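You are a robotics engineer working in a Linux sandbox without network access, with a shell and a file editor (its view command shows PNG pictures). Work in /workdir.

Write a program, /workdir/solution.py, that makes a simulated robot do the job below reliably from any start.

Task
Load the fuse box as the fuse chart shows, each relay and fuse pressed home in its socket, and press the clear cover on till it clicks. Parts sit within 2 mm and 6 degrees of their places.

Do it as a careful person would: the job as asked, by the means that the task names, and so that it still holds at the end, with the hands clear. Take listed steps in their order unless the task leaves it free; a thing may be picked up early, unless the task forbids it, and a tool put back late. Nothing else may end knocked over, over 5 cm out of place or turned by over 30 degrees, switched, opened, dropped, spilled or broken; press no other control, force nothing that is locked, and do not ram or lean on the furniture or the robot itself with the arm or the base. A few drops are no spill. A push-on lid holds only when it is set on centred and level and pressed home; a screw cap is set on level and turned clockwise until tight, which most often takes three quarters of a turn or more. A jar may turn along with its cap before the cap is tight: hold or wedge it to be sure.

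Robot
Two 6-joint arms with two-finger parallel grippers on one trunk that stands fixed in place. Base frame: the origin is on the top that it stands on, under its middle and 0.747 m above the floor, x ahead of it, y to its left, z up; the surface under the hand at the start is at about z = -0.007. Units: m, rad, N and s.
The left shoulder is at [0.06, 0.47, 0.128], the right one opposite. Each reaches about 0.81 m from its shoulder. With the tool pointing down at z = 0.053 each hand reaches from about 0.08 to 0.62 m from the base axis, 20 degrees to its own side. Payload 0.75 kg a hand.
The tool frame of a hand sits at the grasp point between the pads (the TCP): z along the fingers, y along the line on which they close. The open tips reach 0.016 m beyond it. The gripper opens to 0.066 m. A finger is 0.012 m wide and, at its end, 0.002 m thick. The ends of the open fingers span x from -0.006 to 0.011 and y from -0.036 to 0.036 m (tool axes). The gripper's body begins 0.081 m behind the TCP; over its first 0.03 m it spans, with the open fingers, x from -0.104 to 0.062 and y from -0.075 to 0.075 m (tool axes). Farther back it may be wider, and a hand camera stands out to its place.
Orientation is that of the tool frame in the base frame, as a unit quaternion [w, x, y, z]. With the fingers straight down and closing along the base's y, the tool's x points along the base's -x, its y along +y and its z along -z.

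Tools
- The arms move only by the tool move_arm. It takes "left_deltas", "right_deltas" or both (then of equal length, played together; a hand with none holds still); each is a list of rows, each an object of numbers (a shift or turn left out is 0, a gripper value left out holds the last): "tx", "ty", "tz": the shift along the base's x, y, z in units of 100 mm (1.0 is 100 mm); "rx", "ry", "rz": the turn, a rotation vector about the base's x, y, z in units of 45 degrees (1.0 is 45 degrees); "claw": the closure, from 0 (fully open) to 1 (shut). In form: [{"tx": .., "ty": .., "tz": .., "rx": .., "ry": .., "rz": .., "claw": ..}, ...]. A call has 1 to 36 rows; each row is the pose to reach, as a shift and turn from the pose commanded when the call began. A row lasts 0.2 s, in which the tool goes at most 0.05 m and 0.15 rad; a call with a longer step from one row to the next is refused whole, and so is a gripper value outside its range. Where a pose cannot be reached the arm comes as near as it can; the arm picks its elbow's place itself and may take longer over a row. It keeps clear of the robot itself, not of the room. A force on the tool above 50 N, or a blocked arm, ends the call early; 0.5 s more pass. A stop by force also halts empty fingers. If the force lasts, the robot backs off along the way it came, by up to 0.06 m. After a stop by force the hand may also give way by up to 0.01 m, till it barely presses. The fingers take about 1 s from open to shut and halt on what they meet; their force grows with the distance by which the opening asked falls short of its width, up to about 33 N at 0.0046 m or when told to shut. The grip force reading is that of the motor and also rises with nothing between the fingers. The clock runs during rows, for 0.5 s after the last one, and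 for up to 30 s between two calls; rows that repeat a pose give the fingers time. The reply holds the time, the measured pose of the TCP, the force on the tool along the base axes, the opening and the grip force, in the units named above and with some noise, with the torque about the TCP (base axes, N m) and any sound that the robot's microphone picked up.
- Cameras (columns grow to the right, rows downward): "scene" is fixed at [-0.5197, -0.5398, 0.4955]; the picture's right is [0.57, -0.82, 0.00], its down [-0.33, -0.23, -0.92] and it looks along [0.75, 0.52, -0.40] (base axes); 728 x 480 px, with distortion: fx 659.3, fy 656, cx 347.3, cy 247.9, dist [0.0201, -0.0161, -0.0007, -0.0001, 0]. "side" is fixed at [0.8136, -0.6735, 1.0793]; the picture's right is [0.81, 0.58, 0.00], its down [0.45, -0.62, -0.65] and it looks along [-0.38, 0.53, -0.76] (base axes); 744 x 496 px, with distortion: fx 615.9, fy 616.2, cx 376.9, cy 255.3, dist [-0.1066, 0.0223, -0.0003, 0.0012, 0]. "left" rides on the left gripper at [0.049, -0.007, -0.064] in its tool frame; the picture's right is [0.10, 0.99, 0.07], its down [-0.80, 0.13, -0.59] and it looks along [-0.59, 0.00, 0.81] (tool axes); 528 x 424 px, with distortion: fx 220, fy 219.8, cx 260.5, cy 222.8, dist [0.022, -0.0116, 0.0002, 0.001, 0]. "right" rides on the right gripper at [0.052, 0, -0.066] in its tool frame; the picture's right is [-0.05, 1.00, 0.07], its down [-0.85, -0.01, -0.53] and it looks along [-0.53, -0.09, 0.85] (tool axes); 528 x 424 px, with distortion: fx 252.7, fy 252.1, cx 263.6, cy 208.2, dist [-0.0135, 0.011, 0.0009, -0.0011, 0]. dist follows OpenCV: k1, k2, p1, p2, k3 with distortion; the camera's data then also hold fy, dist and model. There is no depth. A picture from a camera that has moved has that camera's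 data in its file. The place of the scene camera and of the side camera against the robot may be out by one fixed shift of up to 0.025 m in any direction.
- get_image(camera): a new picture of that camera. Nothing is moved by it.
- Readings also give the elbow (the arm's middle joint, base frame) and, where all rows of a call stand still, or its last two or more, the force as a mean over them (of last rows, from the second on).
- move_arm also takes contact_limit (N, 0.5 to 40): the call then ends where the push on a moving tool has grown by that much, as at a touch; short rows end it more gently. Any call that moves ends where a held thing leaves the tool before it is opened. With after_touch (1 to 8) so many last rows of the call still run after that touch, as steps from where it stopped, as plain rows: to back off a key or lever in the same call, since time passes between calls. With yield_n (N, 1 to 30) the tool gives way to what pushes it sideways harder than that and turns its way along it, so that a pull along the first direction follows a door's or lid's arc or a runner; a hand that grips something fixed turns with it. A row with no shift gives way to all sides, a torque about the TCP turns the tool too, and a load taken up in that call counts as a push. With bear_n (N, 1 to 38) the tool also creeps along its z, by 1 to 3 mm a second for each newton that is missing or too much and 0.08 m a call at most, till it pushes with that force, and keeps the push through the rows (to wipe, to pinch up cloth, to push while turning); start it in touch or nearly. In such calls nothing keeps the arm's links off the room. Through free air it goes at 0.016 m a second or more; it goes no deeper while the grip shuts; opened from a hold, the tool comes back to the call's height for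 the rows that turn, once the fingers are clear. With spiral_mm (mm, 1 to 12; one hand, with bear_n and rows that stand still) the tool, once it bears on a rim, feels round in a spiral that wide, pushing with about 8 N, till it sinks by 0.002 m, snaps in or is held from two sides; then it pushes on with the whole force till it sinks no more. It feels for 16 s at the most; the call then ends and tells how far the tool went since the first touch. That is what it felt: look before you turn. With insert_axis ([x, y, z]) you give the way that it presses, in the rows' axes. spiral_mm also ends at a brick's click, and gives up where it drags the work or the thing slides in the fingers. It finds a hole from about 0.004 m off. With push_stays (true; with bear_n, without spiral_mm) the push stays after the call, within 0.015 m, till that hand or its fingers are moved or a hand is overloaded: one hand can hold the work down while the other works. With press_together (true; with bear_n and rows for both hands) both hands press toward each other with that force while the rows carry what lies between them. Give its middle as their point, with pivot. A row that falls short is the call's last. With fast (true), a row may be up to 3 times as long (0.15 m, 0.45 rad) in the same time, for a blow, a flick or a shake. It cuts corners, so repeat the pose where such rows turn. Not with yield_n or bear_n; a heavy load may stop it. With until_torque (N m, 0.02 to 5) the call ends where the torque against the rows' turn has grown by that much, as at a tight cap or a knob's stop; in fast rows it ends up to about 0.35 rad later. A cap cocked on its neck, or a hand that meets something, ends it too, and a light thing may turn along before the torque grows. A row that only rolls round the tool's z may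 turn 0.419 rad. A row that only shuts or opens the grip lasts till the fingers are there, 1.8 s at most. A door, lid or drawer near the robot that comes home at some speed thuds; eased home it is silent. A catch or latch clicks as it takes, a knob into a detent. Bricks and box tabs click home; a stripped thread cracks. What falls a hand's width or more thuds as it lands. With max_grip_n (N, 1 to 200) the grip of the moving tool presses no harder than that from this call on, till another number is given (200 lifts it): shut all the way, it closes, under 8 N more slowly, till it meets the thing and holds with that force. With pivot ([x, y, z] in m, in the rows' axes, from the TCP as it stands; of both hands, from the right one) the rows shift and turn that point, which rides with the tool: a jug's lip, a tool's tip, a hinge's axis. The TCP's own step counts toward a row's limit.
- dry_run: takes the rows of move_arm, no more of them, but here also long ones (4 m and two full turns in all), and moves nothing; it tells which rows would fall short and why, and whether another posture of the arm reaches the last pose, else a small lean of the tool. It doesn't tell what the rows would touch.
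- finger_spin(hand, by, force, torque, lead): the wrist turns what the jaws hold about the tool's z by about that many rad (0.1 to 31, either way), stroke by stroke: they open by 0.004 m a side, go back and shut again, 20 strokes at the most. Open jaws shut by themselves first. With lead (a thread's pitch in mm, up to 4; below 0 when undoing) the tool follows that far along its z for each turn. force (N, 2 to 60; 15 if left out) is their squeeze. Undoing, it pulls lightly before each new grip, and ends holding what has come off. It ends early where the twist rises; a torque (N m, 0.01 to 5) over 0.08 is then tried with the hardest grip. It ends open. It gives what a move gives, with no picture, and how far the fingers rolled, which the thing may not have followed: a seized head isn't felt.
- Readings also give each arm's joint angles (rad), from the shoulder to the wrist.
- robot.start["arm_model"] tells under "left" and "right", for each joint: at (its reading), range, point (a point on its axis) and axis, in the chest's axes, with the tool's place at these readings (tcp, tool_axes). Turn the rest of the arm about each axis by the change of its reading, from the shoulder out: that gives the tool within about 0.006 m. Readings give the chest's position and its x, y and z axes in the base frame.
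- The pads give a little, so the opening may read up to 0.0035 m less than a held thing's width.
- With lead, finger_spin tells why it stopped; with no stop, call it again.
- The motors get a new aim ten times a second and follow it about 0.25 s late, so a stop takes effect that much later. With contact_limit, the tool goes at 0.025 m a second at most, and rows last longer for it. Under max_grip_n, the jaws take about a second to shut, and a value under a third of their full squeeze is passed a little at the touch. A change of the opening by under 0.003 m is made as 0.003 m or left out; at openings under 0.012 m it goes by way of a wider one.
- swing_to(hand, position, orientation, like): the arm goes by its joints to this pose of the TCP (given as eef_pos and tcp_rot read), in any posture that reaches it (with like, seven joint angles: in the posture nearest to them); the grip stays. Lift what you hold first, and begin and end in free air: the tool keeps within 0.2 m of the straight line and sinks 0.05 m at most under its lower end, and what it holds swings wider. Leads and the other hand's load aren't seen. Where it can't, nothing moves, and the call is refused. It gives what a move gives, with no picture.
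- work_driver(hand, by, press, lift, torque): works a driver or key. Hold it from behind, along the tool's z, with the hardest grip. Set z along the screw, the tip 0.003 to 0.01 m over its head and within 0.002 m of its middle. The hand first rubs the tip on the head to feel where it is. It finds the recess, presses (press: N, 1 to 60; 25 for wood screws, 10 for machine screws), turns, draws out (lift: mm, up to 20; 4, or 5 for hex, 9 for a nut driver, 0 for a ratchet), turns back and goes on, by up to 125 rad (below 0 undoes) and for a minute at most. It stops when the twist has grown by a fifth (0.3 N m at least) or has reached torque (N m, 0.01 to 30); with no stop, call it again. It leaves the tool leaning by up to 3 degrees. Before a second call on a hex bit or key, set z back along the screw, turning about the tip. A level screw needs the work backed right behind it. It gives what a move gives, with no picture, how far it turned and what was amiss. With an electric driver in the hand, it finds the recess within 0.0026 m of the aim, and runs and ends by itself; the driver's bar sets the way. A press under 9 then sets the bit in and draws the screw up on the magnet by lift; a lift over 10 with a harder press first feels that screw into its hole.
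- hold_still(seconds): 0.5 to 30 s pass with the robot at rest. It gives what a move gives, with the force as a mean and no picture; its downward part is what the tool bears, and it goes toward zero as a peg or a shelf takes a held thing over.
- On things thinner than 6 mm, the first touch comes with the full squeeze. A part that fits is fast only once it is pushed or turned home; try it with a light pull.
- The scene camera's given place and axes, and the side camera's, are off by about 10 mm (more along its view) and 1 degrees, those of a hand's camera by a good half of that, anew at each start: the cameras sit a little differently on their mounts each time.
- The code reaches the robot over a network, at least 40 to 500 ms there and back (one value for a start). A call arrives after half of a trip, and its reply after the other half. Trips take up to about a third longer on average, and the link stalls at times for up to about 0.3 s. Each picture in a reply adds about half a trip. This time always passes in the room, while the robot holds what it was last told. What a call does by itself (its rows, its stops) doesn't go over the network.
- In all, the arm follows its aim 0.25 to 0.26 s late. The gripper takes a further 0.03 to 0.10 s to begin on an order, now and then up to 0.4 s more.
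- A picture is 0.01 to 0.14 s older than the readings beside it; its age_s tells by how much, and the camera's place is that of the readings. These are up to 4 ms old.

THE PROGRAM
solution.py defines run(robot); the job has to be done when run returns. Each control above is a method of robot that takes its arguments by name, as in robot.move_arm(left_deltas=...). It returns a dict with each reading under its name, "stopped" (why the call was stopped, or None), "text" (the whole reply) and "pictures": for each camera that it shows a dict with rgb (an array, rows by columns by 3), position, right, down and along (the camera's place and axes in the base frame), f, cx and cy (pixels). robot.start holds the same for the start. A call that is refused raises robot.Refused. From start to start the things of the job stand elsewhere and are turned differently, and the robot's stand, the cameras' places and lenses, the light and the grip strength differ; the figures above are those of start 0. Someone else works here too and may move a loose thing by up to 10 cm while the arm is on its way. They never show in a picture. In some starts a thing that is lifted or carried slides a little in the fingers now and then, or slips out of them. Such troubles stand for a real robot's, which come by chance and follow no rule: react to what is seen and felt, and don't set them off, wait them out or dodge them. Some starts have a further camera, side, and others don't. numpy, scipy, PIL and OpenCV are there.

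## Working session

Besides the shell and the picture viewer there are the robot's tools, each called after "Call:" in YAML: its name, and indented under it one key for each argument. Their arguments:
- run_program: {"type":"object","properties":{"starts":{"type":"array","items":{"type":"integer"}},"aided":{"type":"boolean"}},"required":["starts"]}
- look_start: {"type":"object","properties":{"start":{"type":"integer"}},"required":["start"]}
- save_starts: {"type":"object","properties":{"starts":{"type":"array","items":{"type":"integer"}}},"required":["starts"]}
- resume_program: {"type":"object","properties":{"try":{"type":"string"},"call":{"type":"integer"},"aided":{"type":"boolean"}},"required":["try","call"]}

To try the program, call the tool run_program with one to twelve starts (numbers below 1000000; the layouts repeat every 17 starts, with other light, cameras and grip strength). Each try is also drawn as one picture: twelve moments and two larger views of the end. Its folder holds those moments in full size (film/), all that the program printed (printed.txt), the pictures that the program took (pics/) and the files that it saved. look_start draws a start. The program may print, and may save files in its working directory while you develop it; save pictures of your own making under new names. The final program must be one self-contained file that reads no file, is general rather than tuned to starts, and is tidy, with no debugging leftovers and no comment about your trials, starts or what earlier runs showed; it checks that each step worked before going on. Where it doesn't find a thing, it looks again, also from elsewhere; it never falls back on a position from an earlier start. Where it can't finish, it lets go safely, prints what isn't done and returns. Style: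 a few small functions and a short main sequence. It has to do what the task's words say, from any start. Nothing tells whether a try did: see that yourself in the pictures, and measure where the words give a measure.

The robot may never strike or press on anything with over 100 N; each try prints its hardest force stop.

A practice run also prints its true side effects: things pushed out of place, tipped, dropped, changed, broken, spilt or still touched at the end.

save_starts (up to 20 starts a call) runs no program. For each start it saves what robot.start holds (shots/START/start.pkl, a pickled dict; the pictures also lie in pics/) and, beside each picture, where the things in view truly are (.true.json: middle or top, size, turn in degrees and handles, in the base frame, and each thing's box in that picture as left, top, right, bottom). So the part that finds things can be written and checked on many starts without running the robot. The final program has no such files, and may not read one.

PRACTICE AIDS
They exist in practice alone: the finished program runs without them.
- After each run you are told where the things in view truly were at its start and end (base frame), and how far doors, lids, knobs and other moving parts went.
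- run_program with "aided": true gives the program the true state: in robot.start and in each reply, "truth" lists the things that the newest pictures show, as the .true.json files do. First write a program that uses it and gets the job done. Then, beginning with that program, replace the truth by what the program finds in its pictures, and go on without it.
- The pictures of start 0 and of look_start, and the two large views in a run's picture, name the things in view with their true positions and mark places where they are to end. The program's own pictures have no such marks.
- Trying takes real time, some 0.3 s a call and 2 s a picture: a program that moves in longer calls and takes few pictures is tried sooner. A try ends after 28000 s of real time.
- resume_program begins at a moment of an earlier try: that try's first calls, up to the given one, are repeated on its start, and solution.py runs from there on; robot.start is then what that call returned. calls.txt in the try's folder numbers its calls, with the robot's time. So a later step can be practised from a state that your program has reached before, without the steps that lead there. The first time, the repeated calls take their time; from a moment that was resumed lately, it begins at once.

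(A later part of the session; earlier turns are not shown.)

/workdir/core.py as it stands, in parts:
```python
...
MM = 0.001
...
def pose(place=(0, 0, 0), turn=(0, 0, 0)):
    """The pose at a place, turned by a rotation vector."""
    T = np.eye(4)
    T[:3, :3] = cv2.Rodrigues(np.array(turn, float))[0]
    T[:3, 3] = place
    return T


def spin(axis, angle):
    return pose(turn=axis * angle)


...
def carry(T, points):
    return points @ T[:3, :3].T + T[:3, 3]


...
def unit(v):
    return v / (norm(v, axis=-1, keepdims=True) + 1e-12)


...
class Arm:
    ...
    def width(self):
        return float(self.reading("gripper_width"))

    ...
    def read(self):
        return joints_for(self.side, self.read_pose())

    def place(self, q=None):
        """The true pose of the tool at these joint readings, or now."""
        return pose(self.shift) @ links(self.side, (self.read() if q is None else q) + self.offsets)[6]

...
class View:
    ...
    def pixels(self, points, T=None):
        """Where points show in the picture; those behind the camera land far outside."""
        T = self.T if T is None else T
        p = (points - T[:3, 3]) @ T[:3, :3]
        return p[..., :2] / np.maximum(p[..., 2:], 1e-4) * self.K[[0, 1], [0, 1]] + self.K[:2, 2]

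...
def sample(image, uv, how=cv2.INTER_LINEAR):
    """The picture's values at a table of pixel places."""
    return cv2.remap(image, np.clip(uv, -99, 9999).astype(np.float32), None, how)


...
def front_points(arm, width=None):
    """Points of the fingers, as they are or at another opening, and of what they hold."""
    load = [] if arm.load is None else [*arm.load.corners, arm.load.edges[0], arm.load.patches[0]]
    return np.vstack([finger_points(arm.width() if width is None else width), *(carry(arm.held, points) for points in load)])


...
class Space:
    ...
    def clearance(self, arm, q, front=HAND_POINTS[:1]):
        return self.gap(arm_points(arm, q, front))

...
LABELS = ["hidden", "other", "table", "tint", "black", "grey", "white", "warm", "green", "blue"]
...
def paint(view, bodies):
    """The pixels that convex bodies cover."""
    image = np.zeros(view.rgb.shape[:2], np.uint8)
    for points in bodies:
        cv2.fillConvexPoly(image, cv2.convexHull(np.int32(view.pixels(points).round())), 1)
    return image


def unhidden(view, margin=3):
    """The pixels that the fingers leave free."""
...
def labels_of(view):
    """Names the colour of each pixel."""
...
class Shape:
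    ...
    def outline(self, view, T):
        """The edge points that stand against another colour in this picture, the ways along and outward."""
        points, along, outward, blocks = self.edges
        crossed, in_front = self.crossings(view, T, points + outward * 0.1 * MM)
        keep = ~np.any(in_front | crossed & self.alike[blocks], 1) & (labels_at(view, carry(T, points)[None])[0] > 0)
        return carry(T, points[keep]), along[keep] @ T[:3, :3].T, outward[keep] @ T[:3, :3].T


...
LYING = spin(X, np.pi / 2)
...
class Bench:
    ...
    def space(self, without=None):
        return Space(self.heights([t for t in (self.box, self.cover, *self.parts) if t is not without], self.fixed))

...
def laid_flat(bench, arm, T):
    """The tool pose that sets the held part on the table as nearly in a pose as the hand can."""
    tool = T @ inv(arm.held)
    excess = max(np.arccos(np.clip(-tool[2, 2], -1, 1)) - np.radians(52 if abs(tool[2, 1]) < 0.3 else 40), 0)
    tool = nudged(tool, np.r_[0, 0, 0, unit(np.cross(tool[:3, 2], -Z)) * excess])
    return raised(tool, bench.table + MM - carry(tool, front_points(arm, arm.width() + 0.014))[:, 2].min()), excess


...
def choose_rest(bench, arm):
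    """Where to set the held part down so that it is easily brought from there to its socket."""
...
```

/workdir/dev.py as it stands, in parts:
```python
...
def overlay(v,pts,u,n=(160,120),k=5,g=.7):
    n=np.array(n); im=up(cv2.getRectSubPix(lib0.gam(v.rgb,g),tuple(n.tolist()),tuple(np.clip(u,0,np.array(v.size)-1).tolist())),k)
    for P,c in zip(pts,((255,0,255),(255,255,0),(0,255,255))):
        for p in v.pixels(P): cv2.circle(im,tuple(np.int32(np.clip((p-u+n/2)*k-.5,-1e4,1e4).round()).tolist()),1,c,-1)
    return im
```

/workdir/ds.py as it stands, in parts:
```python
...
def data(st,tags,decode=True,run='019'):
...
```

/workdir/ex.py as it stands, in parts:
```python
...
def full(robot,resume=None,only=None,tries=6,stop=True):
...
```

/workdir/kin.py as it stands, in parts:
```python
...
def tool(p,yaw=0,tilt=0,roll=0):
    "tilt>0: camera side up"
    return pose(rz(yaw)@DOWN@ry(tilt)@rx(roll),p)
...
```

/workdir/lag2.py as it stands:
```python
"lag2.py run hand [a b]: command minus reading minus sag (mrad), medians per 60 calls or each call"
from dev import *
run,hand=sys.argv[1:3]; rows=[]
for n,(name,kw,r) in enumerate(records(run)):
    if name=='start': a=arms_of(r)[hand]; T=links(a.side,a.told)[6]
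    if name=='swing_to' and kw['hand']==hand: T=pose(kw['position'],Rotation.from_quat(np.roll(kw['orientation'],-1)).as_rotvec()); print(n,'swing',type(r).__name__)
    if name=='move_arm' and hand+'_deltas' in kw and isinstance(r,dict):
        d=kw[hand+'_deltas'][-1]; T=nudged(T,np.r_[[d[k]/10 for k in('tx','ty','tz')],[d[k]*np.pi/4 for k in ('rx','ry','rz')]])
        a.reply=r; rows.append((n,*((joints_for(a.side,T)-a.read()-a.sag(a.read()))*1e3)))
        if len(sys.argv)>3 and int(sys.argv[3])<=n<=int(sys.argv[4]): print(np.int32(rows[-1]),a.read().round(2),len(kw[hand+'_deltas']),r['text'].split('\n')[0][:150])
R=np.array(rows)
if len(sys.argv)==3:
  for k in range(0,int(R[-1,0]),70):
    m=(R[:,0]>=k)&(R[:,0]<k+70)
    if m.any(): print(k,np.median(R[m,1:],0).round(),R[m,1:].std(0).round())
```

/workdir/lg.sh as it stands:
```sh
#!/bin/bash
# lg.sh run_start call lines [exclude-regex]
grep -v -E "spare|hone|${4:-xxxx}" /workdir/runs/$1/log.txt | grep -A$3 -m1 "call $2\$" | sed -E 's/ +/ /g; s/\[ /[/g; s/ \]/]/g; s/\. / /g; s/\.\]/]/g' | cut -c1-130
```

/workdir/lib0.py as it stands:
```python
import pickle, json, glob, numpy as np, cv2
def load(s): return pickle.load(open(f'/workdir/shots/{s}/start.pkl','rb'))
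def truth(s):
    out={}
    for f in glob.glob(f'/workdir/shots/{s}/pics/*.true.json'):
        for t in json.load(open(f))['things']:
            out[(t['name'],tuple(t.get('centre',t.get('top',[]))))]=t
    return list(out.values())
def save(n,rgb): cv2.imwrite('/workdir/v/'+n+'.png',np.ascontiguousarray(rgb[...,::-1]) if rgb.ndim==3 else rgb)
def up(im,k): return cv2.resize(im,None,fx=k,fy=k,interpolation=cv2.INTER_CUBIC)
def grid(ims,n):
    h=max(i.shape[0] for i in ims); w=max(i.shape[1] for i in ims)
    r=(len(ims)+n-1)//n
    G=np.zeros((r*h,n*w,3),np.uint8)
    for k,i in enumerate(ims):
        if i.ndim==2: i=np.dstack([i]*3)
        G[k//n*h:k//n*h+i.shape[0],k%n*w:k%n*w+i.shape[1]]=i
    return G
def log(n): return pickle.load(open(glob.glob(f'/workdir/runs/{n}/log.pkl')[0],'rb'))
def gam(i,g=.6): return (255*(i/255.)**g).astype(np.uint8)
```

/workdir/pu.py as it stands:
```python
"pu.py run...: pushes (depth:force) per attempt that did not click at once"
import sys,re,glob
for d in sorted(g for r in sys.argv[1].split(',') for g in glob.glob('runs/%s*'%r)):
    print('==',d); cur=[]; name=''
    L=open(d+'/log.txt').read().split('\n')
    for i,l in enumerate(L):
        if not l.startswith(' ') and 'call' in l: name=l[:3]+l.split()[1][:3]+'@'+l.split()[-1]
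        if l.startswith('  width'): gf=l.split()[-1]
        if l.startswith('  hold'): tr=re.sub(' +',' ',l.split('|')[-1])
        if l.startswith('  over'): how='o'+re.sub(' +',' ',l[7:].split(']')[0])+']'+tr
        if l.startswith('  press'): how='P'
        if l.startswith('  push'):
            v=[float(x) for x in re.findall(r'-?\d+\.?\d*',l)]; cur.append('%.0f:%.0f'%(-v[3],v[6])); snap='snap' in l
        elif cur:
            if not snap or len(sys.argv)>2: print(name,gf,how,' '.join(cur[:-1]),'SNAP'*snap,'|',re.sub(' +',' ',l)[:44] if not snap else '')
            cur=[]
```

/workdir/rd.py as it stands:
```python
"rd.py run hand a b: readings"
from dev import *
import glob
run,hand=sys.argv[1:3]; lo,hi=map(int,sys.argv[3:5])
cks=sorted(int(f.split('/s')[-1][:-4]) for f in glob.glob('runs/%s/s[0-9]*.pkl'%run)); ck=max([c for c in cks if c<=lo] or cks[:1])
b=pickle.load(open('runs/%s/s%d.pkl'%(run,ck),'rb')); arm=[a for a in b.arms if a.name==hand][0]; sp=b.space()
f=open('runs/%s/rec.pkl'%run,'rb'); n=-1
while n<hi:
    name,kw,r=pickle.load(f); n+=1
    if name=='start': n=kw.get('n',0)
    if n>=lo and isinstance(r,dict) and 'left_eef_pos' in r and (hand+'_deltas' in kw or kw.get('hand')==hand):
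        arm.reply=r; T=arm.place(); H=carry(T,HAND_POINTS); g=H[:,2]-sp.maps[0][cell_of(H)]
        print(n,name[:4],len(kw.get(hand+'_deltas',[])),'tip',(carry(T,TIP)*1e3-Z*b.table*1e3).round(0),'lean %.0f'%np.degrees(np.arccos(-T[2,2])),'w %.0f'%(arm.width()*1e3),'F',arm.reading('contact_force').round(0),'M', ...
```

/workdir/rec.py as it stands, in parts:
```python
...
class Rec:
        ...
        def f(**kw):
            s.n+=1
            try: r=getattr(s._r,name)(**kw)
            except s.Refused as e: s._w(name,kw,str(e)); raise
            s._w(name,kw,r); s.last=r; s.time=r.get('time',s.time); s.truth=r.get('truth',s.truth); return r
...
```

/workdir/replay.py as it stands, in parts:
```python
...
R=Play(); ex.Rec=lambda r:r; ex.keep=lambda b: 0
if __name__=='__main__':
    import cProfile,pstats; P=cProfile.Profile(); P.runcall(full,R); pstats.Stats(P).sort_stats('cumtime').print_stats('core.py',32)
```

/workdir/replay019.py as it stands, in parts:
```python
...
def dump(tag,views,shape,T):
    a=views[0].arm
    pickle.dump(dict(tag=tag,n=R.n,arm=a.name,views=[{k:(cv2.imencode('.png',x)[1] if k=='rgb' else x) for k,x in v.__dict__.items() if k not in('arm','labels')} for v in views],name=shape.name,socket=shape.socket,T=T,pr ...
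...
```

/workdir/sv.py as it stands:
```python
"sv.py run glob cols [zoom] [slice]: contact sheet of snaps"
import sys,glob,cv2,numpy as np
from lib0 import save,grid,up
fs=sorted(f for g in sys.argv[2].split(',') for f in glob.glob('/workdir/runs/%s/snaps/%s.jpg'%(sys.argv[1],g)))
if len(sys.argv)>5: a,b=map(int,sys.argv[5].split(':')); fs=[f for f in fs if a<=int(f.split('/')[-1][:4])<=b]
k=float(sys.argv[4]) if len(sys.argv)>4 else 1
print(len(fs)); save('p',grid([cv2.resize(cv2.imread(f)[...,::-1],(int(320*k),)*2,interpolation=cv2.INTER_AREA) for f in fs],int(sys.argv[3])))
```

```bash
cd /workdir && python pu.py 029,030_start1,030_start24,030_start25,030_start40 all | grep -E "SNAP|==" | sed -E 's/o\[[^]]*\]//; s/tilt [0-9]+\/[0-9]+//; s/ SNAP \| //; s/ +/ /g; s/true \[ ?-?[0-9]+ -?[0-9]+ (-?[0-9]+)\]/z\1/; s/^[a-z]+@[0-9]+ [0-9.]+//' | awk '/==/{printf "\n%s\n",$0;next}{printf "%s |",$0}'
```

```text
== runs/029_start21
 z0 1:3 3:7 7:20 7:20 | z0 2:3 6:15 7:22 7:28 | z-2 0:4 5:18 9:22 | z-1 1:3 2:8 5:18 10:25 | z0 1:2 6:11 6:15 12:30 | z0 1:6 8:12 9:16 13:25 | z-1 2:3 4:8 8:18 8:22 | z0 0:6 2:2 11:13 13:20 | z0 3:3 4:7 12:17 | z1 2:1 8:9 8:16 14:30 | none 2:0 2:7 3:20 7:27 | z0 1:3 1:6 2:21 4:16 | z1 0:5 2:15 4:26 7:29 | z0 0:5 2:16 7:21 | z0 1:5 2:13 7:23 |cov155@865 32.9 z1 4:1 5:8 6:24 10:32 |cov175@1001 33.0 hold 0.79 0.0 4:-0 6:8 |
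== runs/029_start22
 z1 1:3 1:9 7:18 11:17 | z1 3:3 7:15 11:22 | z0 1:3 3:4 9:15 | z-1 1:6 10:14 | z-1 1:6 3:7 10:13 | z-1 0:5 5:12 10:23 | z1 1:6 7:12 12:21 | z2 3:4 7:14 9:28 13:32 | z1 2:4 6:13 7:13 12:29 | z-1 1:6 5:17 6:25 10:31 | z3 3:2 4:8 8:18 | z1 2:4 2:11 5:23 7:39 | z0 1:4 2:9 2:21 7:36 | z-1 -1:6 -0:9 2:22 6:33 | z1 1:4 2:8 3:20 3:18 |cov159@1020 32.9 none -1:4 -0:18 0:16 5:26 |cov159@1020 32.7 hold 0.78 0.0 4:-1 5:10 5:21 6:30 |
== runs/029_start23
 P 2:3 7:7 9:22 | z-2 1:4 5:12 9:22 22:27 | z0 2:6 7:15 16:23 | z-1 2:3 2:6 7:18 7:22 | z-2 0:4 1:5 5:17 5:20 | z-3 -1:4 3:4 12:18 | z-2 2:4 8:16 12:21 | z-2 1:4 7:14 12:22 | z0 2:3 9:9 15:22 |
== runs/029_start30
 z-2 -1:6 3:16 8:26 | z-2 0:4 1:8 4:18 4:22 | z2 2:3 6:13 8:22 12:30 | z-2 1:9 4:17 8:23 | z-4 0:9 2:19 6:26 | z-3 1:4 4:12 10:25 | z-3 0:5 5:14 10:25 | z-2 2:6 4:8 10:21 | z-1 2:6 3:5 6:19 10:21 | z-3 1:5 3:7 6:21 10:31 | none 2:3 4:14 8:21 | z0 0:4 1:8 3:20 9:30 | z2 1:4 2:6 3:20 8:30 | z0 2:4 3:13 8:24 | z1 1:4 2:7 2:21 3:22 |cov148@987 28.0 z3 2:2 3:8 4:19 9:28 |cov148@987 27.9 hold 0.82 0.25 4:2 5:7 6:24 |
== runs/030_start18
 z0 1:3 6:12 12:22 | z-2 0:3 4:15 10:23 | z2 3:1 5:6 8:19 14:31 | z-1 0:6 4:13 4:15 10:26 | z-1 2:3 6:16 11:23 | z0 1:5 8:13 12:22 | z1 3:3 8:12 14:22 | z0 1:4 8:13 12:22 | z-2 1:4 7:13 12:25 | z-1 -1:7 7:13 12:25 | none 2:4 3:18 7:24 | z-3 -1:5 0:17 6:24 | z0 1:4 4:16 7:22 | z1 2:3 3:17 7:22 | z1 2:4 6:15 9:28 |
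== runs/030_start19
 z0 2:4 7:16 11:28 | z0 2:5 7:12 11:20 | z0 2:2 6:14 11:23 | z-1 1:4 2:11 7:18 10:31 | z0 3:2 8:13 12:27 | z0 2:2 4:7 8:17 13:28 | z-1 1:3 6:12 11:22 | z0 1:2 6:8 12:22 | z-1 2:3 7:14 12:25 | z0 3:4 8:14 13:27 | none 1:6 2:21 7:28 | z-1 -0:4 2:10 6:24 | z-2 -0:6 0:20 3:28 8:35 | P 4:4 2:12 7:19 | z0 2:5 3:17 3:27 7:27 |cov165@1079 27.1 z0 -0:3 3:14 7:26 |cov165@1079 27.7 hold 0.59 0.25 3:-0 5:8 6:22 |
== runs/030_start24
 z0 1:2 6:13 6:13 11:28 | z-1 1:5 5:19 10:25 | z-3 1:3 5:16 10:22 | z-2 1:5 5:14 10:27 | z-3 -0:5 4:15 9:27 | z-1 3:4 6:6 12:22 | z-1 1:1 6:15 11:24 | z-1 4:1 6:5 12:18 | z-1 1:4 6:8 12:26 | z-4 -0:6 8:14 10:28 | none 2:6 6:14 7:26 | z0 1:8 7:14 | z1 2:5 2:19 8:21 | z0 1:3 6:14 7:30 | z0 2:2 2:19 8:25 |cov161@1127 23.8 z-2 1:5 6:15 |cov161@1127 23.3 hold 0.64 -0.25 5:-2 7:10 |
== runs/030_start25
 z-1 2:3 6:11 8:19 11:24 | z-1 2:2 7:12 12:20 | z-1 2:0 8:13 12:27 | z-1 2:5 7:13 12:24 | z-2 2:4 6:7 12:18 | z0 3:3 7:10 10:27 14:35 | z-1 2:4 8:15 13:26 | z-1 2:2 4:6 8:16 13:30 | z-1 2:2 7:9 10:23 13:33 | z0 3:2 8:9 10:19 15:30 | none 1:10 1:26 7:24 | z0 1:5 2:21 8:26 | z-2 -0:4 1:18 2:30 7:30 | z-1 0:6 2:18 4:27 7:37 | z0 0:7 1:21 2:32 2:36 8:40 |cov144@888 33.0 z0 0:4 2:7 2:20 8:28 |cov144@888 32.5 hold 0.75 0.0 5:0 6:10 7:19 |
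== runs/030_start40
 z0 2:1 6:14 6:17 12:23 | z0 2:2 7:14 12:26 | z-1 2:4 5:12 11:22 | z-1 1:4 5:16 6:25 11:30 | z0 2:5 6:16 11:28 | z0 3:3 8:14 9:23 14:25 | z-1 2:5 8:15 12:24 | z2 1:2 5:7 9:18 14:29 | z0 2:2 5:7 8:22 13:30 | z-1 -1:9 7:17 12:25 | none 2:5 3:21 3:30 4:34 9:40 | z-2 -0:6 0:19 1:28 6:35 | P 2:2 2:10 2:22 6:30 | z0 1:5 1:19 2:32 8:31 | z-1 1:6 2:18 6:26 |cov166@1018 33.0 P 1:8 3:18 6:28 |cov166@1018 33.2 hold 0.75 0.0 5:0 6:13 |
```

```bash
cd /workdir && export OMP_NUM_THREADS=1 && ./lg.sh 030_start19 678 52 "dry|examine|push" | head -44; python sv.py 030_start19 "*first0,*hold0" 6 0.8 715:775
```

```text
green small fuse 1075.3 call 678
 grip right axis 0 cost 2.08 -0.36 lean 25.05 B 11.0
 hover 0.56 0.61 [-0.3 0.1 -0] [0.8 -0.9 0.1]
 down [0.6 -0.8 2.4] [1.6 1.8 2.4]
 width -1.3 26.8
 hold 0.86 0.0 | true [1 1 1] tilt 90/90
 hold 0.71 0.25 | true [-1 2 -1] tilt 15/14
 meet [370.4 100.3 169.3] 0.25 2.72 114.14
 both 0.5 [0.1 1.2 0.8] 0.8 [0.3 0 0.1] | true [-1 1 -2] tilt 15/14
 down [0.2 -0.2 0.4] [0.1 -1.1 -3.1]
 width -1.11 26.4
 taken 0.46 [-0.6 0 -0.2] 0.41
 hold 0.54 0.0 | true [0 1 -1] tilt 1/0
 box [0.4 -1.3 -0.2] 0.11 0.64 219
 hold 0.61 0.25 | true [0 1 0] tilt 1/0
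 box [-0.2 -0 -0.4] -0.28 0.66 430
 over [1.1 0.6 4.3] [0.2 -0.4 0.1] | box [0 1 0]
 hold 0.51 -0.25 | true [0 1 -1] tilt 1/1
 box [-0.2 0 -1] -0.0 0.7 205
 rim [1 1.5 7.2] | true [1 3 0] tilt 1/0 | box [0 1 1]
 rides 0.65 0.81
 hold 0.49 4.0 SLID | true [3 1 0] tilt 1/0
 box [0.7 -0.1 -0.4] -0.15 0.71 214
 over [0.4 0.3 3.5] [0.1 -0.6 -0.2] | box [0 1 0]
 hold 0.64 2.25 SLID | true [6 0 3] tilt 0/0
 box [0.3 -0 -0.4] -0.02 0.69 218
 rim [-3 0.7 3.2] | true [3 1 0] tilt 0/0 | box [0 0 0]
 rides 0.61 0.98
 hold 0.57 3.5 SLID | true [9 1 3] tilt 1/0
 box [-0.1 -0.3 -0.6] 0.0 0.64 223
 over [1.6 0.5 3.1] [0.2 -0.4 0.1] | box [0 0 1]
 STOP stopped in row 11 (left hand): the force on the tool passed its limit at 51 N (the readings are from after the stop); the co
 hold 0.54 5.0 SLID | true [13 1 14] tilt 18/0
 box [-0 0.7 -0.6] -0.14 0.61 230
 rim [-2.2 -0.4 -9.5] | true [11 1 -2] tilt 18/1 | box [-1 1 1]
 rides 0.6 0.91
 hold 0.57 1.0 SLID | true [15 0 13] tilt 18/0
 box [-0.2 -0.2 -0.2] 0.04 0.65 239
 over [0 0.4 3.5] [0.1 -0.5 -0.5] | box [-1 1 0]
 hold 0.65 1.25 SLID | true [16 1 14] tilt 20/1
 box [0.3 0.1 -0.3] -0.06 0.6 243
 rim [-2.7 0.4 -9.6] | true [13 1 -1] tilt 20/0 | box [-1 0 0]
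 rides 0.53 0.98
 hold 0.45 0.5 | true [16 1 14] tilt 20/0
18
```

View /workdir/v/p.png

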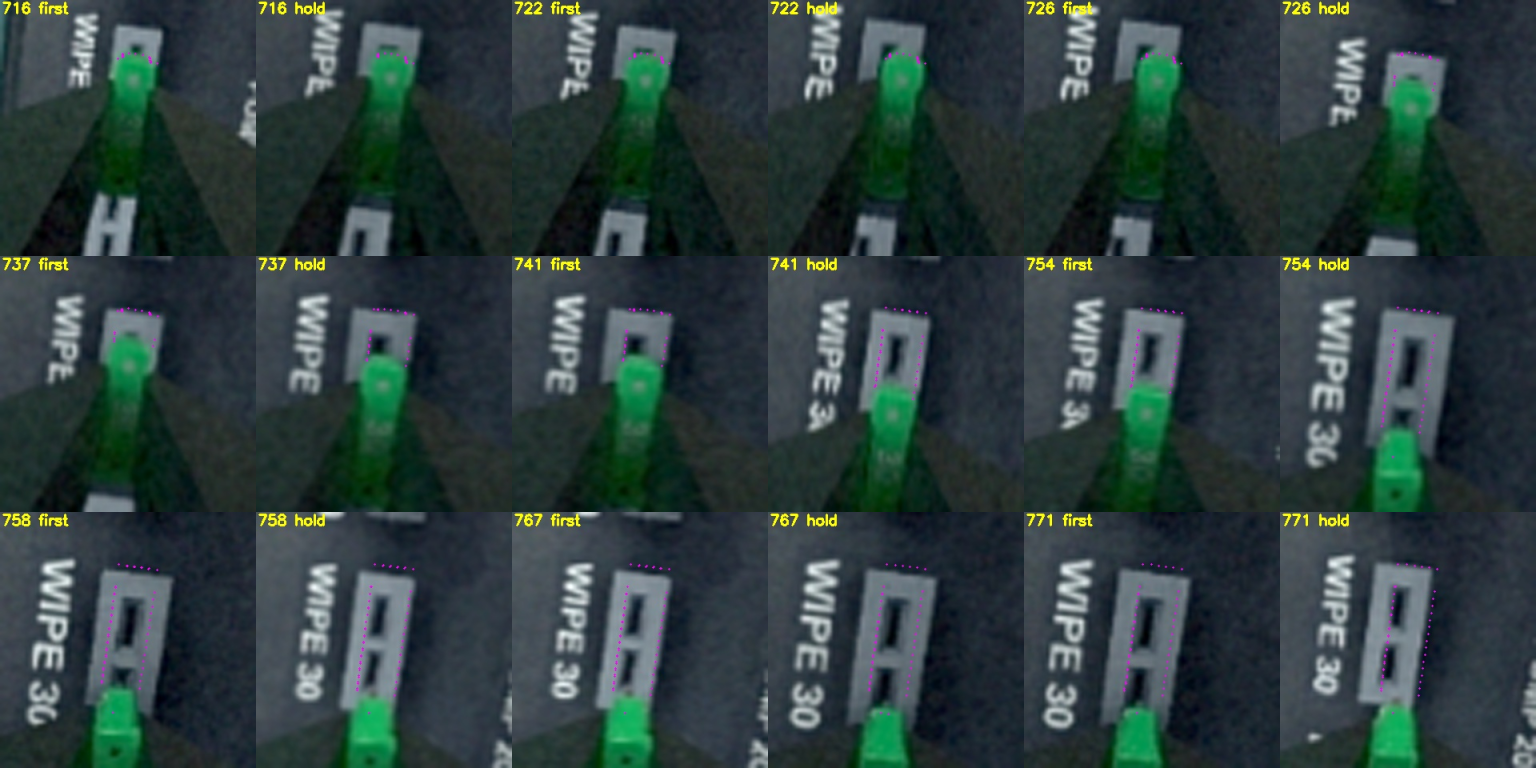

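```bash
cd /workdir && export OMP_NUM_THREADS=1
cat > a.py <<'E'
from ds import *
P=[]
for run,sts in (('029',(21,22,23,30)),('030',(18,19,20,24,25,40))):
  for st in sts:
    prev=None
    for e in data(st,['first','hold'],run=run):
        if e['tag']=='first': f=e; continue
        v0,v1=f['views'][0],e['views'][0]; a=e['arm']; tool=a.place(v0.q); held=inv(tool)@f['T']; th=e['thing']
        across=unit(np.cross(Y,carry(held,th.centre)-a.mount[:3,3]))
        now=carry(inv(a.place(v1.q)),e['true']) if e['true'] is not None else None
        same=prev is not None and np.allclose(prev[0].q,v0.q) and prev[1] is not None
        was=prev[1] if same else carry(held,e['c']) if now is not None else None
        true=(now-was)*1e3 if now is not None else np.full(3,np.nan)
        bad=norm(was-carry(held,e['c']))*1e3 if now is not None else 0
        P.append(dict(id='%d@%d'%(st,e['n']),v0=v0,v1=v1,th=th,T=f['T'],way=tool[:3,:3]@across,true=true,ta=true@across,bad=bad,same=same))
        prev=(v1,now)
for p in P:
    for k in('v0','v1'): p[k].rgb=cv2.imencode('.png',p[k].rgb)[1]
pickle.dump(P,open('/tmp/pairs.pkl','wb')); print(len(P))
E
python a.py; cat > b.py <<'E'
from dev import *
P=pickle.load(open('/tmp/pairs.pkl','rb'))
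def new(first, second, thing, T, way):
    def features(view):
        edges=np.sqrt(1 + norm(cv2.Sobel(cv2.GaussianBlur(np.sqrt(np.float32(view.rgb)), (0, 0), 0.8), -1, 0, 1), axis=2))
        if 'fuse' not in thing.name: return [edges]
        return [edges, cv2.GaussianBlur(np.float32(labels_of(view)==LABELS.index(thing.looks[1])),(0,0),1)]
    mask = cv2.dilate(paint(first, carry(T, thing.corners[thing.opaque])), np.ones((5, 3))) & unhidden(first, 0)
    shifts, uv, centre = np.arange(-32, 33) * MM / 4, np.argwhere(mask)[None, :30000, ::-1], carry(T, thing.centre)
    if uv.size < 60: return 0, 0
    moves = first.pixels(centre + way * shifts[:, None]) - first.pixels(centre)
    M=[]
    for a,b in zip(features(first),features(second)):
        before, after = sample(a, uv), sample(b, uv + moves[:, None])
        M.append(unit(after - after.mean(1, keepdims=True)) @ unit(before - before.mean())[0])
    match=np.mean(M,0)
    best = np.argmax(match + 0.1 * (abs(shifts) < 0.6 * MM))
    return shifts[best], match[best]
def chroma(first, second, thing, T, way, tall=9):
    def features(view):
        soft=cv2.GaussianBlur(np.sqrt(view.rgb*view.arm.gain), (0, 0), 0.8)
        return np.sqrt(1 + norm(cv2.Sobel(soft, -1, 0, 1), axis=2)), soft.std(2)/(soft.mean(2)+2)
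    shifts, centre = np.arange(-32, 33) * MM / 4, carry(T, thing.centre)
    moves = first.pixels(centre + way * shifts[:, None]) - first.pixels(centre)
    M=[]
    for a,b,h in list(zip(features(first),features(second),(5,tall)))[:1+('fuse' in thing.name)]:
        mask = cv2.dilate(paint(first, carry(T, thing.corners[thing.opaque])), np.ones((h, 3))) & unhidden(first, 0)
        uv=np.argwhere(mask)[None, :30000, ::-1]
        if uv.size < 60: return 0, 0
        before, after = sample(a, uv), sample(b, uv + moves[:, None])
        M.append(unit(after - after.mean(1, keepdims=True)) @ unit(before - before.mean())[0])
    match=np.mean(M,0)
    best = np.argmax(match + 0.1 * (abs(shifts) < 0.6 * MM))
    return shifts[best], match[best]
if __name__=='__main__':
  for p in P:
    if p['bad']>5 or 'fuse' not in p['th'].name: continue
    for k in('v0','v1'): p[k].rgb=cv2.imdecode(p[k].rgb,1)
    R=[f(p['v0'],p['v1'],p['th'],p['T'],p['way']) for f in (shift_between,new,chroma)]
    p['v0']=p['v1']=None
    if any(abs(s)>.6e-3 or m<.4 for s,m in R) or norm(p['true'])>3.8:
        if p['id'].startswith('20@') and np.isnan(p['ta']): continue
        print(p['id'],p['th'].name[:9],'true',np.nan_to_num(p['true'],nan=99).round().astype(int),'%.1f'%p['ta'],' | '.join('%.1f %.2f'%(s*1e3,m) for s,m in R))
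E
python b.py
```

```text
755
21@356 orange la true [-1 -4  1] -0.4 0.0 0.95 | 0.0 0.97 | 0.0 0.96
21@358 orange la true [ 2  4 -2] 1.1 0.0 0.86 | 0.0 0.93 | 0.2 0.92
21@452 blue larg true [ 4 -2 -1] 3.0 0.2 0.80 | 0.2 0.89 | 0.2 0.89
21@662 green sma true [ 0 -1  1] 0.4 0.0 0.76 | 0.0 0.38 | 0.0 0.79
22@577 red small true [0 1 1] 1.0 2.0 0.78 | 2.0 0.87 | 2.0 0.86
23@609 blue larg true [ 0  1 -3] -1.2 -1.2 0.83 | -1.2 0.89 | -1.2 0.88
23@775 red large true [ 0 -1  2] 1.3 1.2 0.73 | 0.5 0.76 | 0.5 0.74
23@788 red large true [-1  0 -8] -4.5 -4.2 0.57 | -4.0 0.59 | -4.0 0.73
30@403 orange la true [ 1 -2 -4] -1.5 0.2 0.80 | 0.2 0.90 | 0.2 0.89
30@449 yellow la true [-2 -1  3] -0.3 0.0 0.89 | 0.0 0.94 | 0.0 0.94
30@452 yellow la true [ 1  0 -5] -1.3 0.2 0.77 | 0.2 0.88 | 0.0 0.87
30@501 blue larg true [ 1  0 -4] -1.3 0.0 0.74 | 0.2 0.86 | 0.0 0.85
30@595 red large true [ 1 -1 -4] -0.5 0.2 0.80 | 0.2 0.90 | 0.2 0.88
30@660 red small true [99 99 99] nan -1.0 0.79 | -1.0 0.89 | -0.5 0.79
30@747 green sma true [-1  0  4] 0.5 2.3 0.49 | 0.5 0.61 | 2.3 0.70
19@726 green sma true [ 0 -1 -1] -0.1 4.0 0.49 | 0.2 0.66 | 0.2 0.62
19@737 green sma true [ 1  0 -2] -0.3 2.3 0.64 | -0.5 0.69 | -0.5 0.65
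19@904 tan small true [ 1 -2  2] 1.7 4.8 0.75 | 4.5 0.68 | -0.2 0.72
19@950 tan small true [ 5  0 -8] 1.8 -6.0 0.81 | -0.2 0.59 | 0.0 0.40
20@927 green sma true [-1  2  1] 0.2 5.2 0.51 | 0.0 0.17 | 0.0 0.65
20@1086 blue smal true [ -4   0 -10] -9.5 7.0 0.38 | -8.0 0.42 | -8.0 0.50
20@1179 blue smal true [ 0  0 -5] -2.6 0.0 0.70 | 0.0 0.76 | 0.0 0.83
20@1371 tan small true [ 5  0 -7] 1.1 0.5 0.21 | 0.5 0.57 | 0.5 0.35
20@1507 tan small true [-3  3  2] -1.6 0.0 0.90 | 0.0 0.95 | 0.0 0.88
20@1534 tan small true [  1   0 -13] -6.9 -8.0 0.21 | -8.0 0.42 | -8.0 0.48
20@1663 tan small true [-2  1 -1] -1.8 7.8 0.17 | -0.5 0.40 | -0.5 0.44
24@615 red large true [0 2 4] 2.3 0.0 0.83 | 0.0 0.91 | 0.0 0.84
24@838 blue smal true [-5  1  0] -4.2 0.0 0.35 | -0.2 0.50 | 0.0 0.46
24@973 yellow sm true [-1  1 -1] -0.9 0.2 0.28 | 0.2 0.52 | 0.2 0.52
25@711 blue smal true [0 1 1] 0.5 0.2 0.09 | 0.2 0.05 | 0.2 0.08
40@819 blue smal true [ 5  0 -6] 1.6 -0.5 0.58 | -0.5 0.74 | -0.5 0.54
```

```bash
cd /workdir && export OMP_NUM_THREADS=1 && cat > pp.py <<'E'
from dev import *
P={p['id']:p for p in pickle.load(open('/tmp/pairs.pkl','rb'))}; ims=[]
for i in sys.argv[1:]:
    p=P[i]
    for k in('v0','v1'): p[k].rgb=cv2.imdecode(p[k].rgb,1)
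    u=p['v0'].pixels(carry(p['T'],p['th'].centre)); o=p['th'].outline(p['v0'],p['T'])[0]; p['v1'].T=p['v0'].T
    for k in('v0','v1'):
        im=overlay(p[k],[o],u,(64,90),3.5); cv2.putText(im,i,(2,16),0,.6,(255,255,0),2); ims.append(im)
save('p',grid(ims,6))
E
python pp.py 22@577 30@747 24@838 25@711 24@973 19@904; grep -c SLID runs/0{21,23,29,30}*/log.txt
```

```text
runs/021_start0/log.txt:8
runs/021_start9/log.txt:0
runs/023_start12/log.txt:3
runs/023_start9/log.txt:1
runs/029_start21/log.txt:0
runs/029_start22/log.txt:1
runs/029_start23/log.txt:5
runs/029_start30/log.txt:4
runs/030_start18/log.txt:0
runs/030_start19/log.txt:11
runs/030_start20/log.txt:14
runs/030_start24/log.txt:0
runs/030_start25/log.txt:1
runs/030_start40/log.txt:0
```

View /workdir/v/p.png

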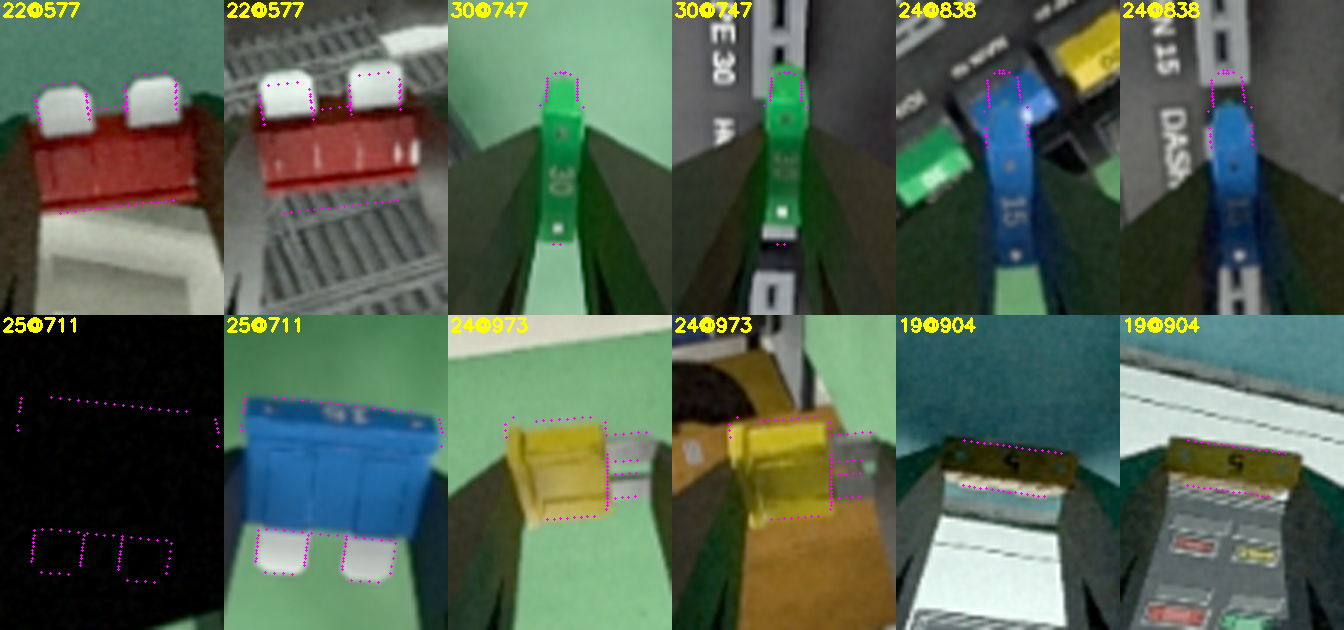

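```bash
cd /workdir && for r in 030_start20 030_start19 030_start40 029_start23 029_start30 030_start24; do echo == $r; grep -E "^[a-z].*call|  rim|  rides|  press" runs/$r/log.txt | awk '/call/{n=$1" "$2" "$NF; next} /rim/{printf "\n%s %s", n, $0; next}{printf " >%s",$0}' | sed -E 's/ +/ /g; s/\| box \[[^]]*\]//; s/\[ /[/g' | awk 'c[$1$2]++<3'; echo; done; ./lg.sh 030_start20 82 32 "dry|examine" | tail -9
```

```text
== 030_start20
 > rides 0.86 0.69 > press left 0.0
grey micro 148 rim [-7.3 -0.4 -6.6] | true [-1 0 -5] tilt 2/0  > rides 0.78 0.68 > press left 0.0 > rides 0.83 0.58 > press right 0.0
grey micro 270 rim [7.4 0.7 -5.4] | true [1 2 -4] tilt 2/0  > rides 0.83 0.71 > press right 0.0 > rides 0.83 0.63 > press right 0.0 > rides 0.74 0.98
red small 673 rim [8.7 0.5 -3.6] | none  > rides 0.74 0.98
red small 673 rim [11.6 2.9 -4.1] | none  > rides 0.7 0.98
red small 673 rim [8.7 1.2 -4.1] | none  > rides 0.69 0.99
green small 912 rim [-3.1 -6.1 -11.4] | true [-1 -6 -6] tilt 1/0  > rides 0.59 0.95
green small 912 rim [-0.5 -1.8 2.6] | true [1 -1 -1] tilt 5/1  > press left 0.0
blue small 1026 rim [0.6 0.3 -13.4] | true [-1 0 1] tilt 8/0  > rides 0.45 0.93
blue small 1136 rim [2. -0.6 -4.9] | true [1 0 0] tilt 1/1  > rides 0.72 0.98
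blue small 1136 rim [8.6 2.8 -6.1] | true [9 3 0] tilt 1/0  > rides 0.44 0.98
tan small 1309 rim [9.5 3.1 3.4] | true [14 3 0] tilt 1/0  > rides 0.67 0.98
tan small 1309 rim [10.9 3.6 3.4] | true [16 4 1] tilt 1/0  > rides 0.72 0.96
tan small 1309 rim [8.6 3.3 3.4] | true [14 4 1] tilt 1/0  > rides 0.48 0.96

== 030_start19

yellow large 413 rim [0.6 -0. 12.3] | true [0 1 -1] tilt 0/0  > rides 0.63 0.95
green small 678 rim [1. 1.5 7.2] | true [1 3 0] tilt 1/0  > rides 0.65 0.81
green small 678 rim [-3. 0.7 3.2] | true [3 1 0] tilt 0/0  > rides 0.61 0.98
green small 678 rim [-2.2 -0.4 -9.5] | true [11 1 -2] tilt 18/1  > rides 0.6 0.91
tan small 890 rim [2.8 1.3 7.2] | true [3 -1 0] tilt 0/1  > rides 0.39 0.97
tan small 890 rim [2.4 1.2 7.5] | true [3 -2 0] tilt 0/1  > rides 0.25 0.94
tan small 890 rim [4.3 0.9 7.4] | true [4 -3 0] tilt 0/1  > rides 0.33 0.98

== 030_start40

blue small 785 rim [0. -2.2 -5.2] | true [0 -1 -4] tilt 11/0  > rides 0.99 0.78 > press left 0.0
red small 953 rim [3.2 0.8 8.3] | true [5 0 0] tilt 1/0  > rides 0.67 0.96
red small 953 rim [-1.9 -0.2 6.1] | true [1 0 -2] tilt 0/1  > rides 0.91 0.76 > press right 0.0

== 029_start23

black power 82 rim [1.9 -0.2 2.9] | true [1 0 -10] tilt 1/0  > press left 0.0
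blue large 559 rim [0.3 -0.1 13.4] | true [2 0 -1] tilt 1/0 

== 029_start30

grey micro 134 rim [-0.1 -2. 13.5] | true [-1 -2 0] tilt 1/1 
grey micro 272 rim [0.7 0.1 13.3] | true [2 0 0] tilt 0/0 

== 030_start24

red small 626 rim [0.5 -0.9 4.8] | none  > rides 0.65 0.98
yellow small 973 rim [1.3 1.3 5.1] | true [3 2 -1] tilt 1/0  > rides 0.56 0.97

 hold 0.08 -0.5 | true [0 -1 15] tilt 3/0
 rides 0.86 0.69
black power relay 261.4 call 138
 press left 0.0
 push 11 [-0.3 0.1 -3.1] [-4.2 9.1 4.9]
 push 20 [-0 -2.3 -3.8] [3.4 -5 15.5]
 push 28 [-0.3 -1.8 -5.8] [-0.4 2.1 27.8]
 push 35 [-0.8 -0.7 -9] [4.2 -8.1 39.9]
 push 35 [-0.8 -0.7 -9] [4.2 -8.1 39.9] snap
```

```bash
cd /workdir && export OMP_NUM_THREADS=1 && cat > a.py <<'E'
from dev import *
b=pickle.load(open('runs/030_start20/s1663.pkl','rb'))
class R:
    def dry_run(s,**k): return {'text':''}
for a in b.arms: a.robot=R()
arm=[a for a in b.arms if a.load is not None][0]
print(arm.held.round(3), arm.width(), arm.read(), arm.place().round(3))
sp=b.space(); print(sp.clearance(arm,arm.read(),front_points(arm)), b.bare.mean())
import collections; C=collections.Counter()
for nm in ('roomy',):
    f=getattr(core,nm)
    def g(*a,f=f,nm=nm): r=f(*a); C[nm,bool(r)]+=1; return r
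    setattr(core,nm,g)
for nm in ('opens_upward','allows'):
    f=getattr(Space,nm)
    def g(*a,f=f,nm=nm): r=f(*a); C[nm,bool(r)]+=1; return r
    setattr(Space,nm,g)
try: print(choose_rest(b,arm))
except Trouble as t: print(t)
print(C); T=pose((.3,-.2,0))@LYING; print([laid_flat(b,arm,T@spin(Z,f))[1] for f in(0,np.pi)])
E
python a.py; cat ed.py
```

```text
[[ 0.    -0.985 -0.175  0.007]
 [-1.    -0.    -0.    -0.   ]
 [ 0.     0.175 -0.985  0.028]
 [ 0.     0.     0.     1.   ]] 0.0168 [ 1.0585  0.4106  1.4338  0.1339  1.4936 -2.2316] [[ 0.978  0.089 -0.19   0.245]
 [ 0.086 -0.996 -0.027 -0.072]
 [-0.192  0.01  -0.981  0.101]
 [ 0.     0.     0.     1.   ]]
0.03856775941827334 0.3608909090909091
no place to set the tan small fuse down
Counter({('roomy', False): 4752, ('opens_upward', True): 72, ('opens_upward', False): 12})
[np.float64(0.8392709952099046), np.float64(0.48717923630578575)]
def rep(f,*pairs):
    import glob
    f=glob.glob('/workdir/src/%s_*.py'%f)[0]; s=open(f).read()
    for a,b in zip(pairs[::2],pairs[1::2]):
        if isinstance(a,tuple):
            i=s.index(a[0]); j=s.index(a[1],i+1) if a[1] else len(s); s=s[:i]+b+s[j:]
        else:
            assert s.count(a)==1,(s.count(a),a); s=s.replace(a,b)
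    open(f,'w').write(s)
```

```bash
cd /workdir && export OMP_NUM_THREADS=1 && ./lg.sh 030_start25 681 16 "dry|examine"; python rd.py 030_start25 left 681 712 q | tail -12;python rd.py 030_start25 right 681 712 q | tail -12; cat > a.py <<'E'
from ds import *
ims=[]
for e in data(25,['hover','hold','first'],run='030'):
    if 681<e['n']<713:
        v=e['views'][0]; ims.append(lib0.gam(v.rgb,.5)); print(e['n'],v.T[:3,3].round(3),v.T[:3,2].round(2))
save('p',grid(ims,3))
E
python a.py
```

```text
blue small fuse 1125.8 call 681
 grip left axis 0 cost 16.76 1.1 lean 0.26 B 7.0
 hover 0.14 -0.98 [-0 -0.1 -0] [0.7 0.8 -1.7]
 TROUBLE the blue small fuse has moved
blue small fuse 1142.1 call 690
 grip left axis 0 cost 16.73 1.1 lean 0.26 B 7.0
 hover 0.04 -1.08 [-0 -0 -0] [0.1 -0.5 -1.9]
 TROUBLE the blue small fuse has moved
blue small fuse 1153.1 call 698
 grip left axis 0 cost 16.41 1.1 lean 0.26 B 7.0
 hover 0.42 -0.63 [-0.2 0 -0.1] [0.5 -0.6 1.1]
 down [0.9 0.2 0] [7.5 -10.9 8.6]
 width -1.37 33.0
 hold 0.09 0.25 | true [-1 -1 0] tilt 90/90
 TROUBLE the blue small fuse is no longer held as it was
blue small fuse 1169.4 call 711
 rest [160.5 18.5 13.5]
694 move 8 tip [415.   5.  57.] lean 10 w 66 F [-3.  4.  0.] M [ 0.1  0.1 -0.1] gap 58 [356. -64. 131.]   [-0.99  0.94  0.61  0.19  1.55 -0.65]
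696 move 3 tip [406.  11.  61.] lean 0 w 28 F [-12.  16.  -3.] M [-0.  -0.1  0. ] gap 72 [356.  19. 145.]   [-0.93  0.95  0.56  0.01  1.63 -0.44]
697 move 6 tip [405.   9.   8.] lean 0 w 28 F [ 2. -2.  3.] M [ 0.1  0.1 -0.1] gap 20 [371.  26.  92.]   [-0.93  0.97  0.71  0.01  1.47 -0.45]
699 move 7 tip [403.  10.  54.] lean 1 w 28 F [ 0.  2. -4.] M [-0.1 -0.  -0.1] gap 66 [363.  12. 138.]   [-0.93  0.96  0.57  0.01  1.62 -0.45]
700 move 8 tip [431.  15.  48.] lean 24 w 66 F [ 13. -12.  -0.] M [0.1 0.  0.1] gap 100 [495. 101.  97.]   [-0.75  0.87  0.81 -0.4   1.38  0.29]
702 move 7 tip [416.  12.  54.] lean 9 w 66 F [ 12. -15.   0.] M [ 0.1  0.2 -0.1] gap 55 [349.  36. 127.]   [-0.95  0.8   0.88  0.1   1.33 -0.61]
704 move 3 tip [405.  10.  61.] lean 0 w 28 F [-11.  15.  -2.] M [-0.  -0.1  0.1] gap 72 [363.  13. 145.]   [-0.93  0.95  0.55  0.01  1.63 -0.44]
705 move 6 tip [405.   9.  11.] lean 0 w 28 F [ 1. -3.  4.] M [ 0.1 -0.  -0.1] gap 23 [362.  31.  95.]   [-0.93  0.97  0.7   0.01  1.47 -0.44]
707 move 3 tip [406.  10.   2.] lean 0 w 28 F [  8. -11.   9.] M [0.3 0.2 0.1] gap 13 [353.  37.  86.]   [-0.93  0.97  0.73  0.01  1.44 -0.44]
708 move 1 tip [406.  10.   2.] lean 0 w 19 F [-3.  4.  5.] M [ 0.   0.1 -0. ] gap 13 [353.  37.  85.]   [-0.93  0.96  0.73  0.01  1.44 -0.45]
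710 move 7 tip [405.  11.  48.] lean 0 w 19 F [-0.  1. -4.] M [-0.1 -0.1 -0.1] gap 59 [364.  13. 132.]   [-0.93  0.95  0.6   0.01  1.59 -0.45]
712 move 11 tip [160.  19.  38.] lean 1 w 19 F [-0. -1.  3.] M [ 0.1  0.1 -0.1] gap 97 [239.  19. 126.]   [-1.36  0.47  1.52  0.01  1.15 -0.12]
690 [0.359 0.027 0.093] [ 0.53 -0.18 -0.83]
698 [0.358 0.026 0.093] [ 0.53 -0.18 -0.83]
706 [0.359 0.026 0.095] [ 0.53 -0.19 -0.83]
711 [0.359 0.027 0.086] [ 0.53 -0.18 -0.83]
711 [0.359 0.027 0.132] [ 0.53 -0.18 -0.83]
```

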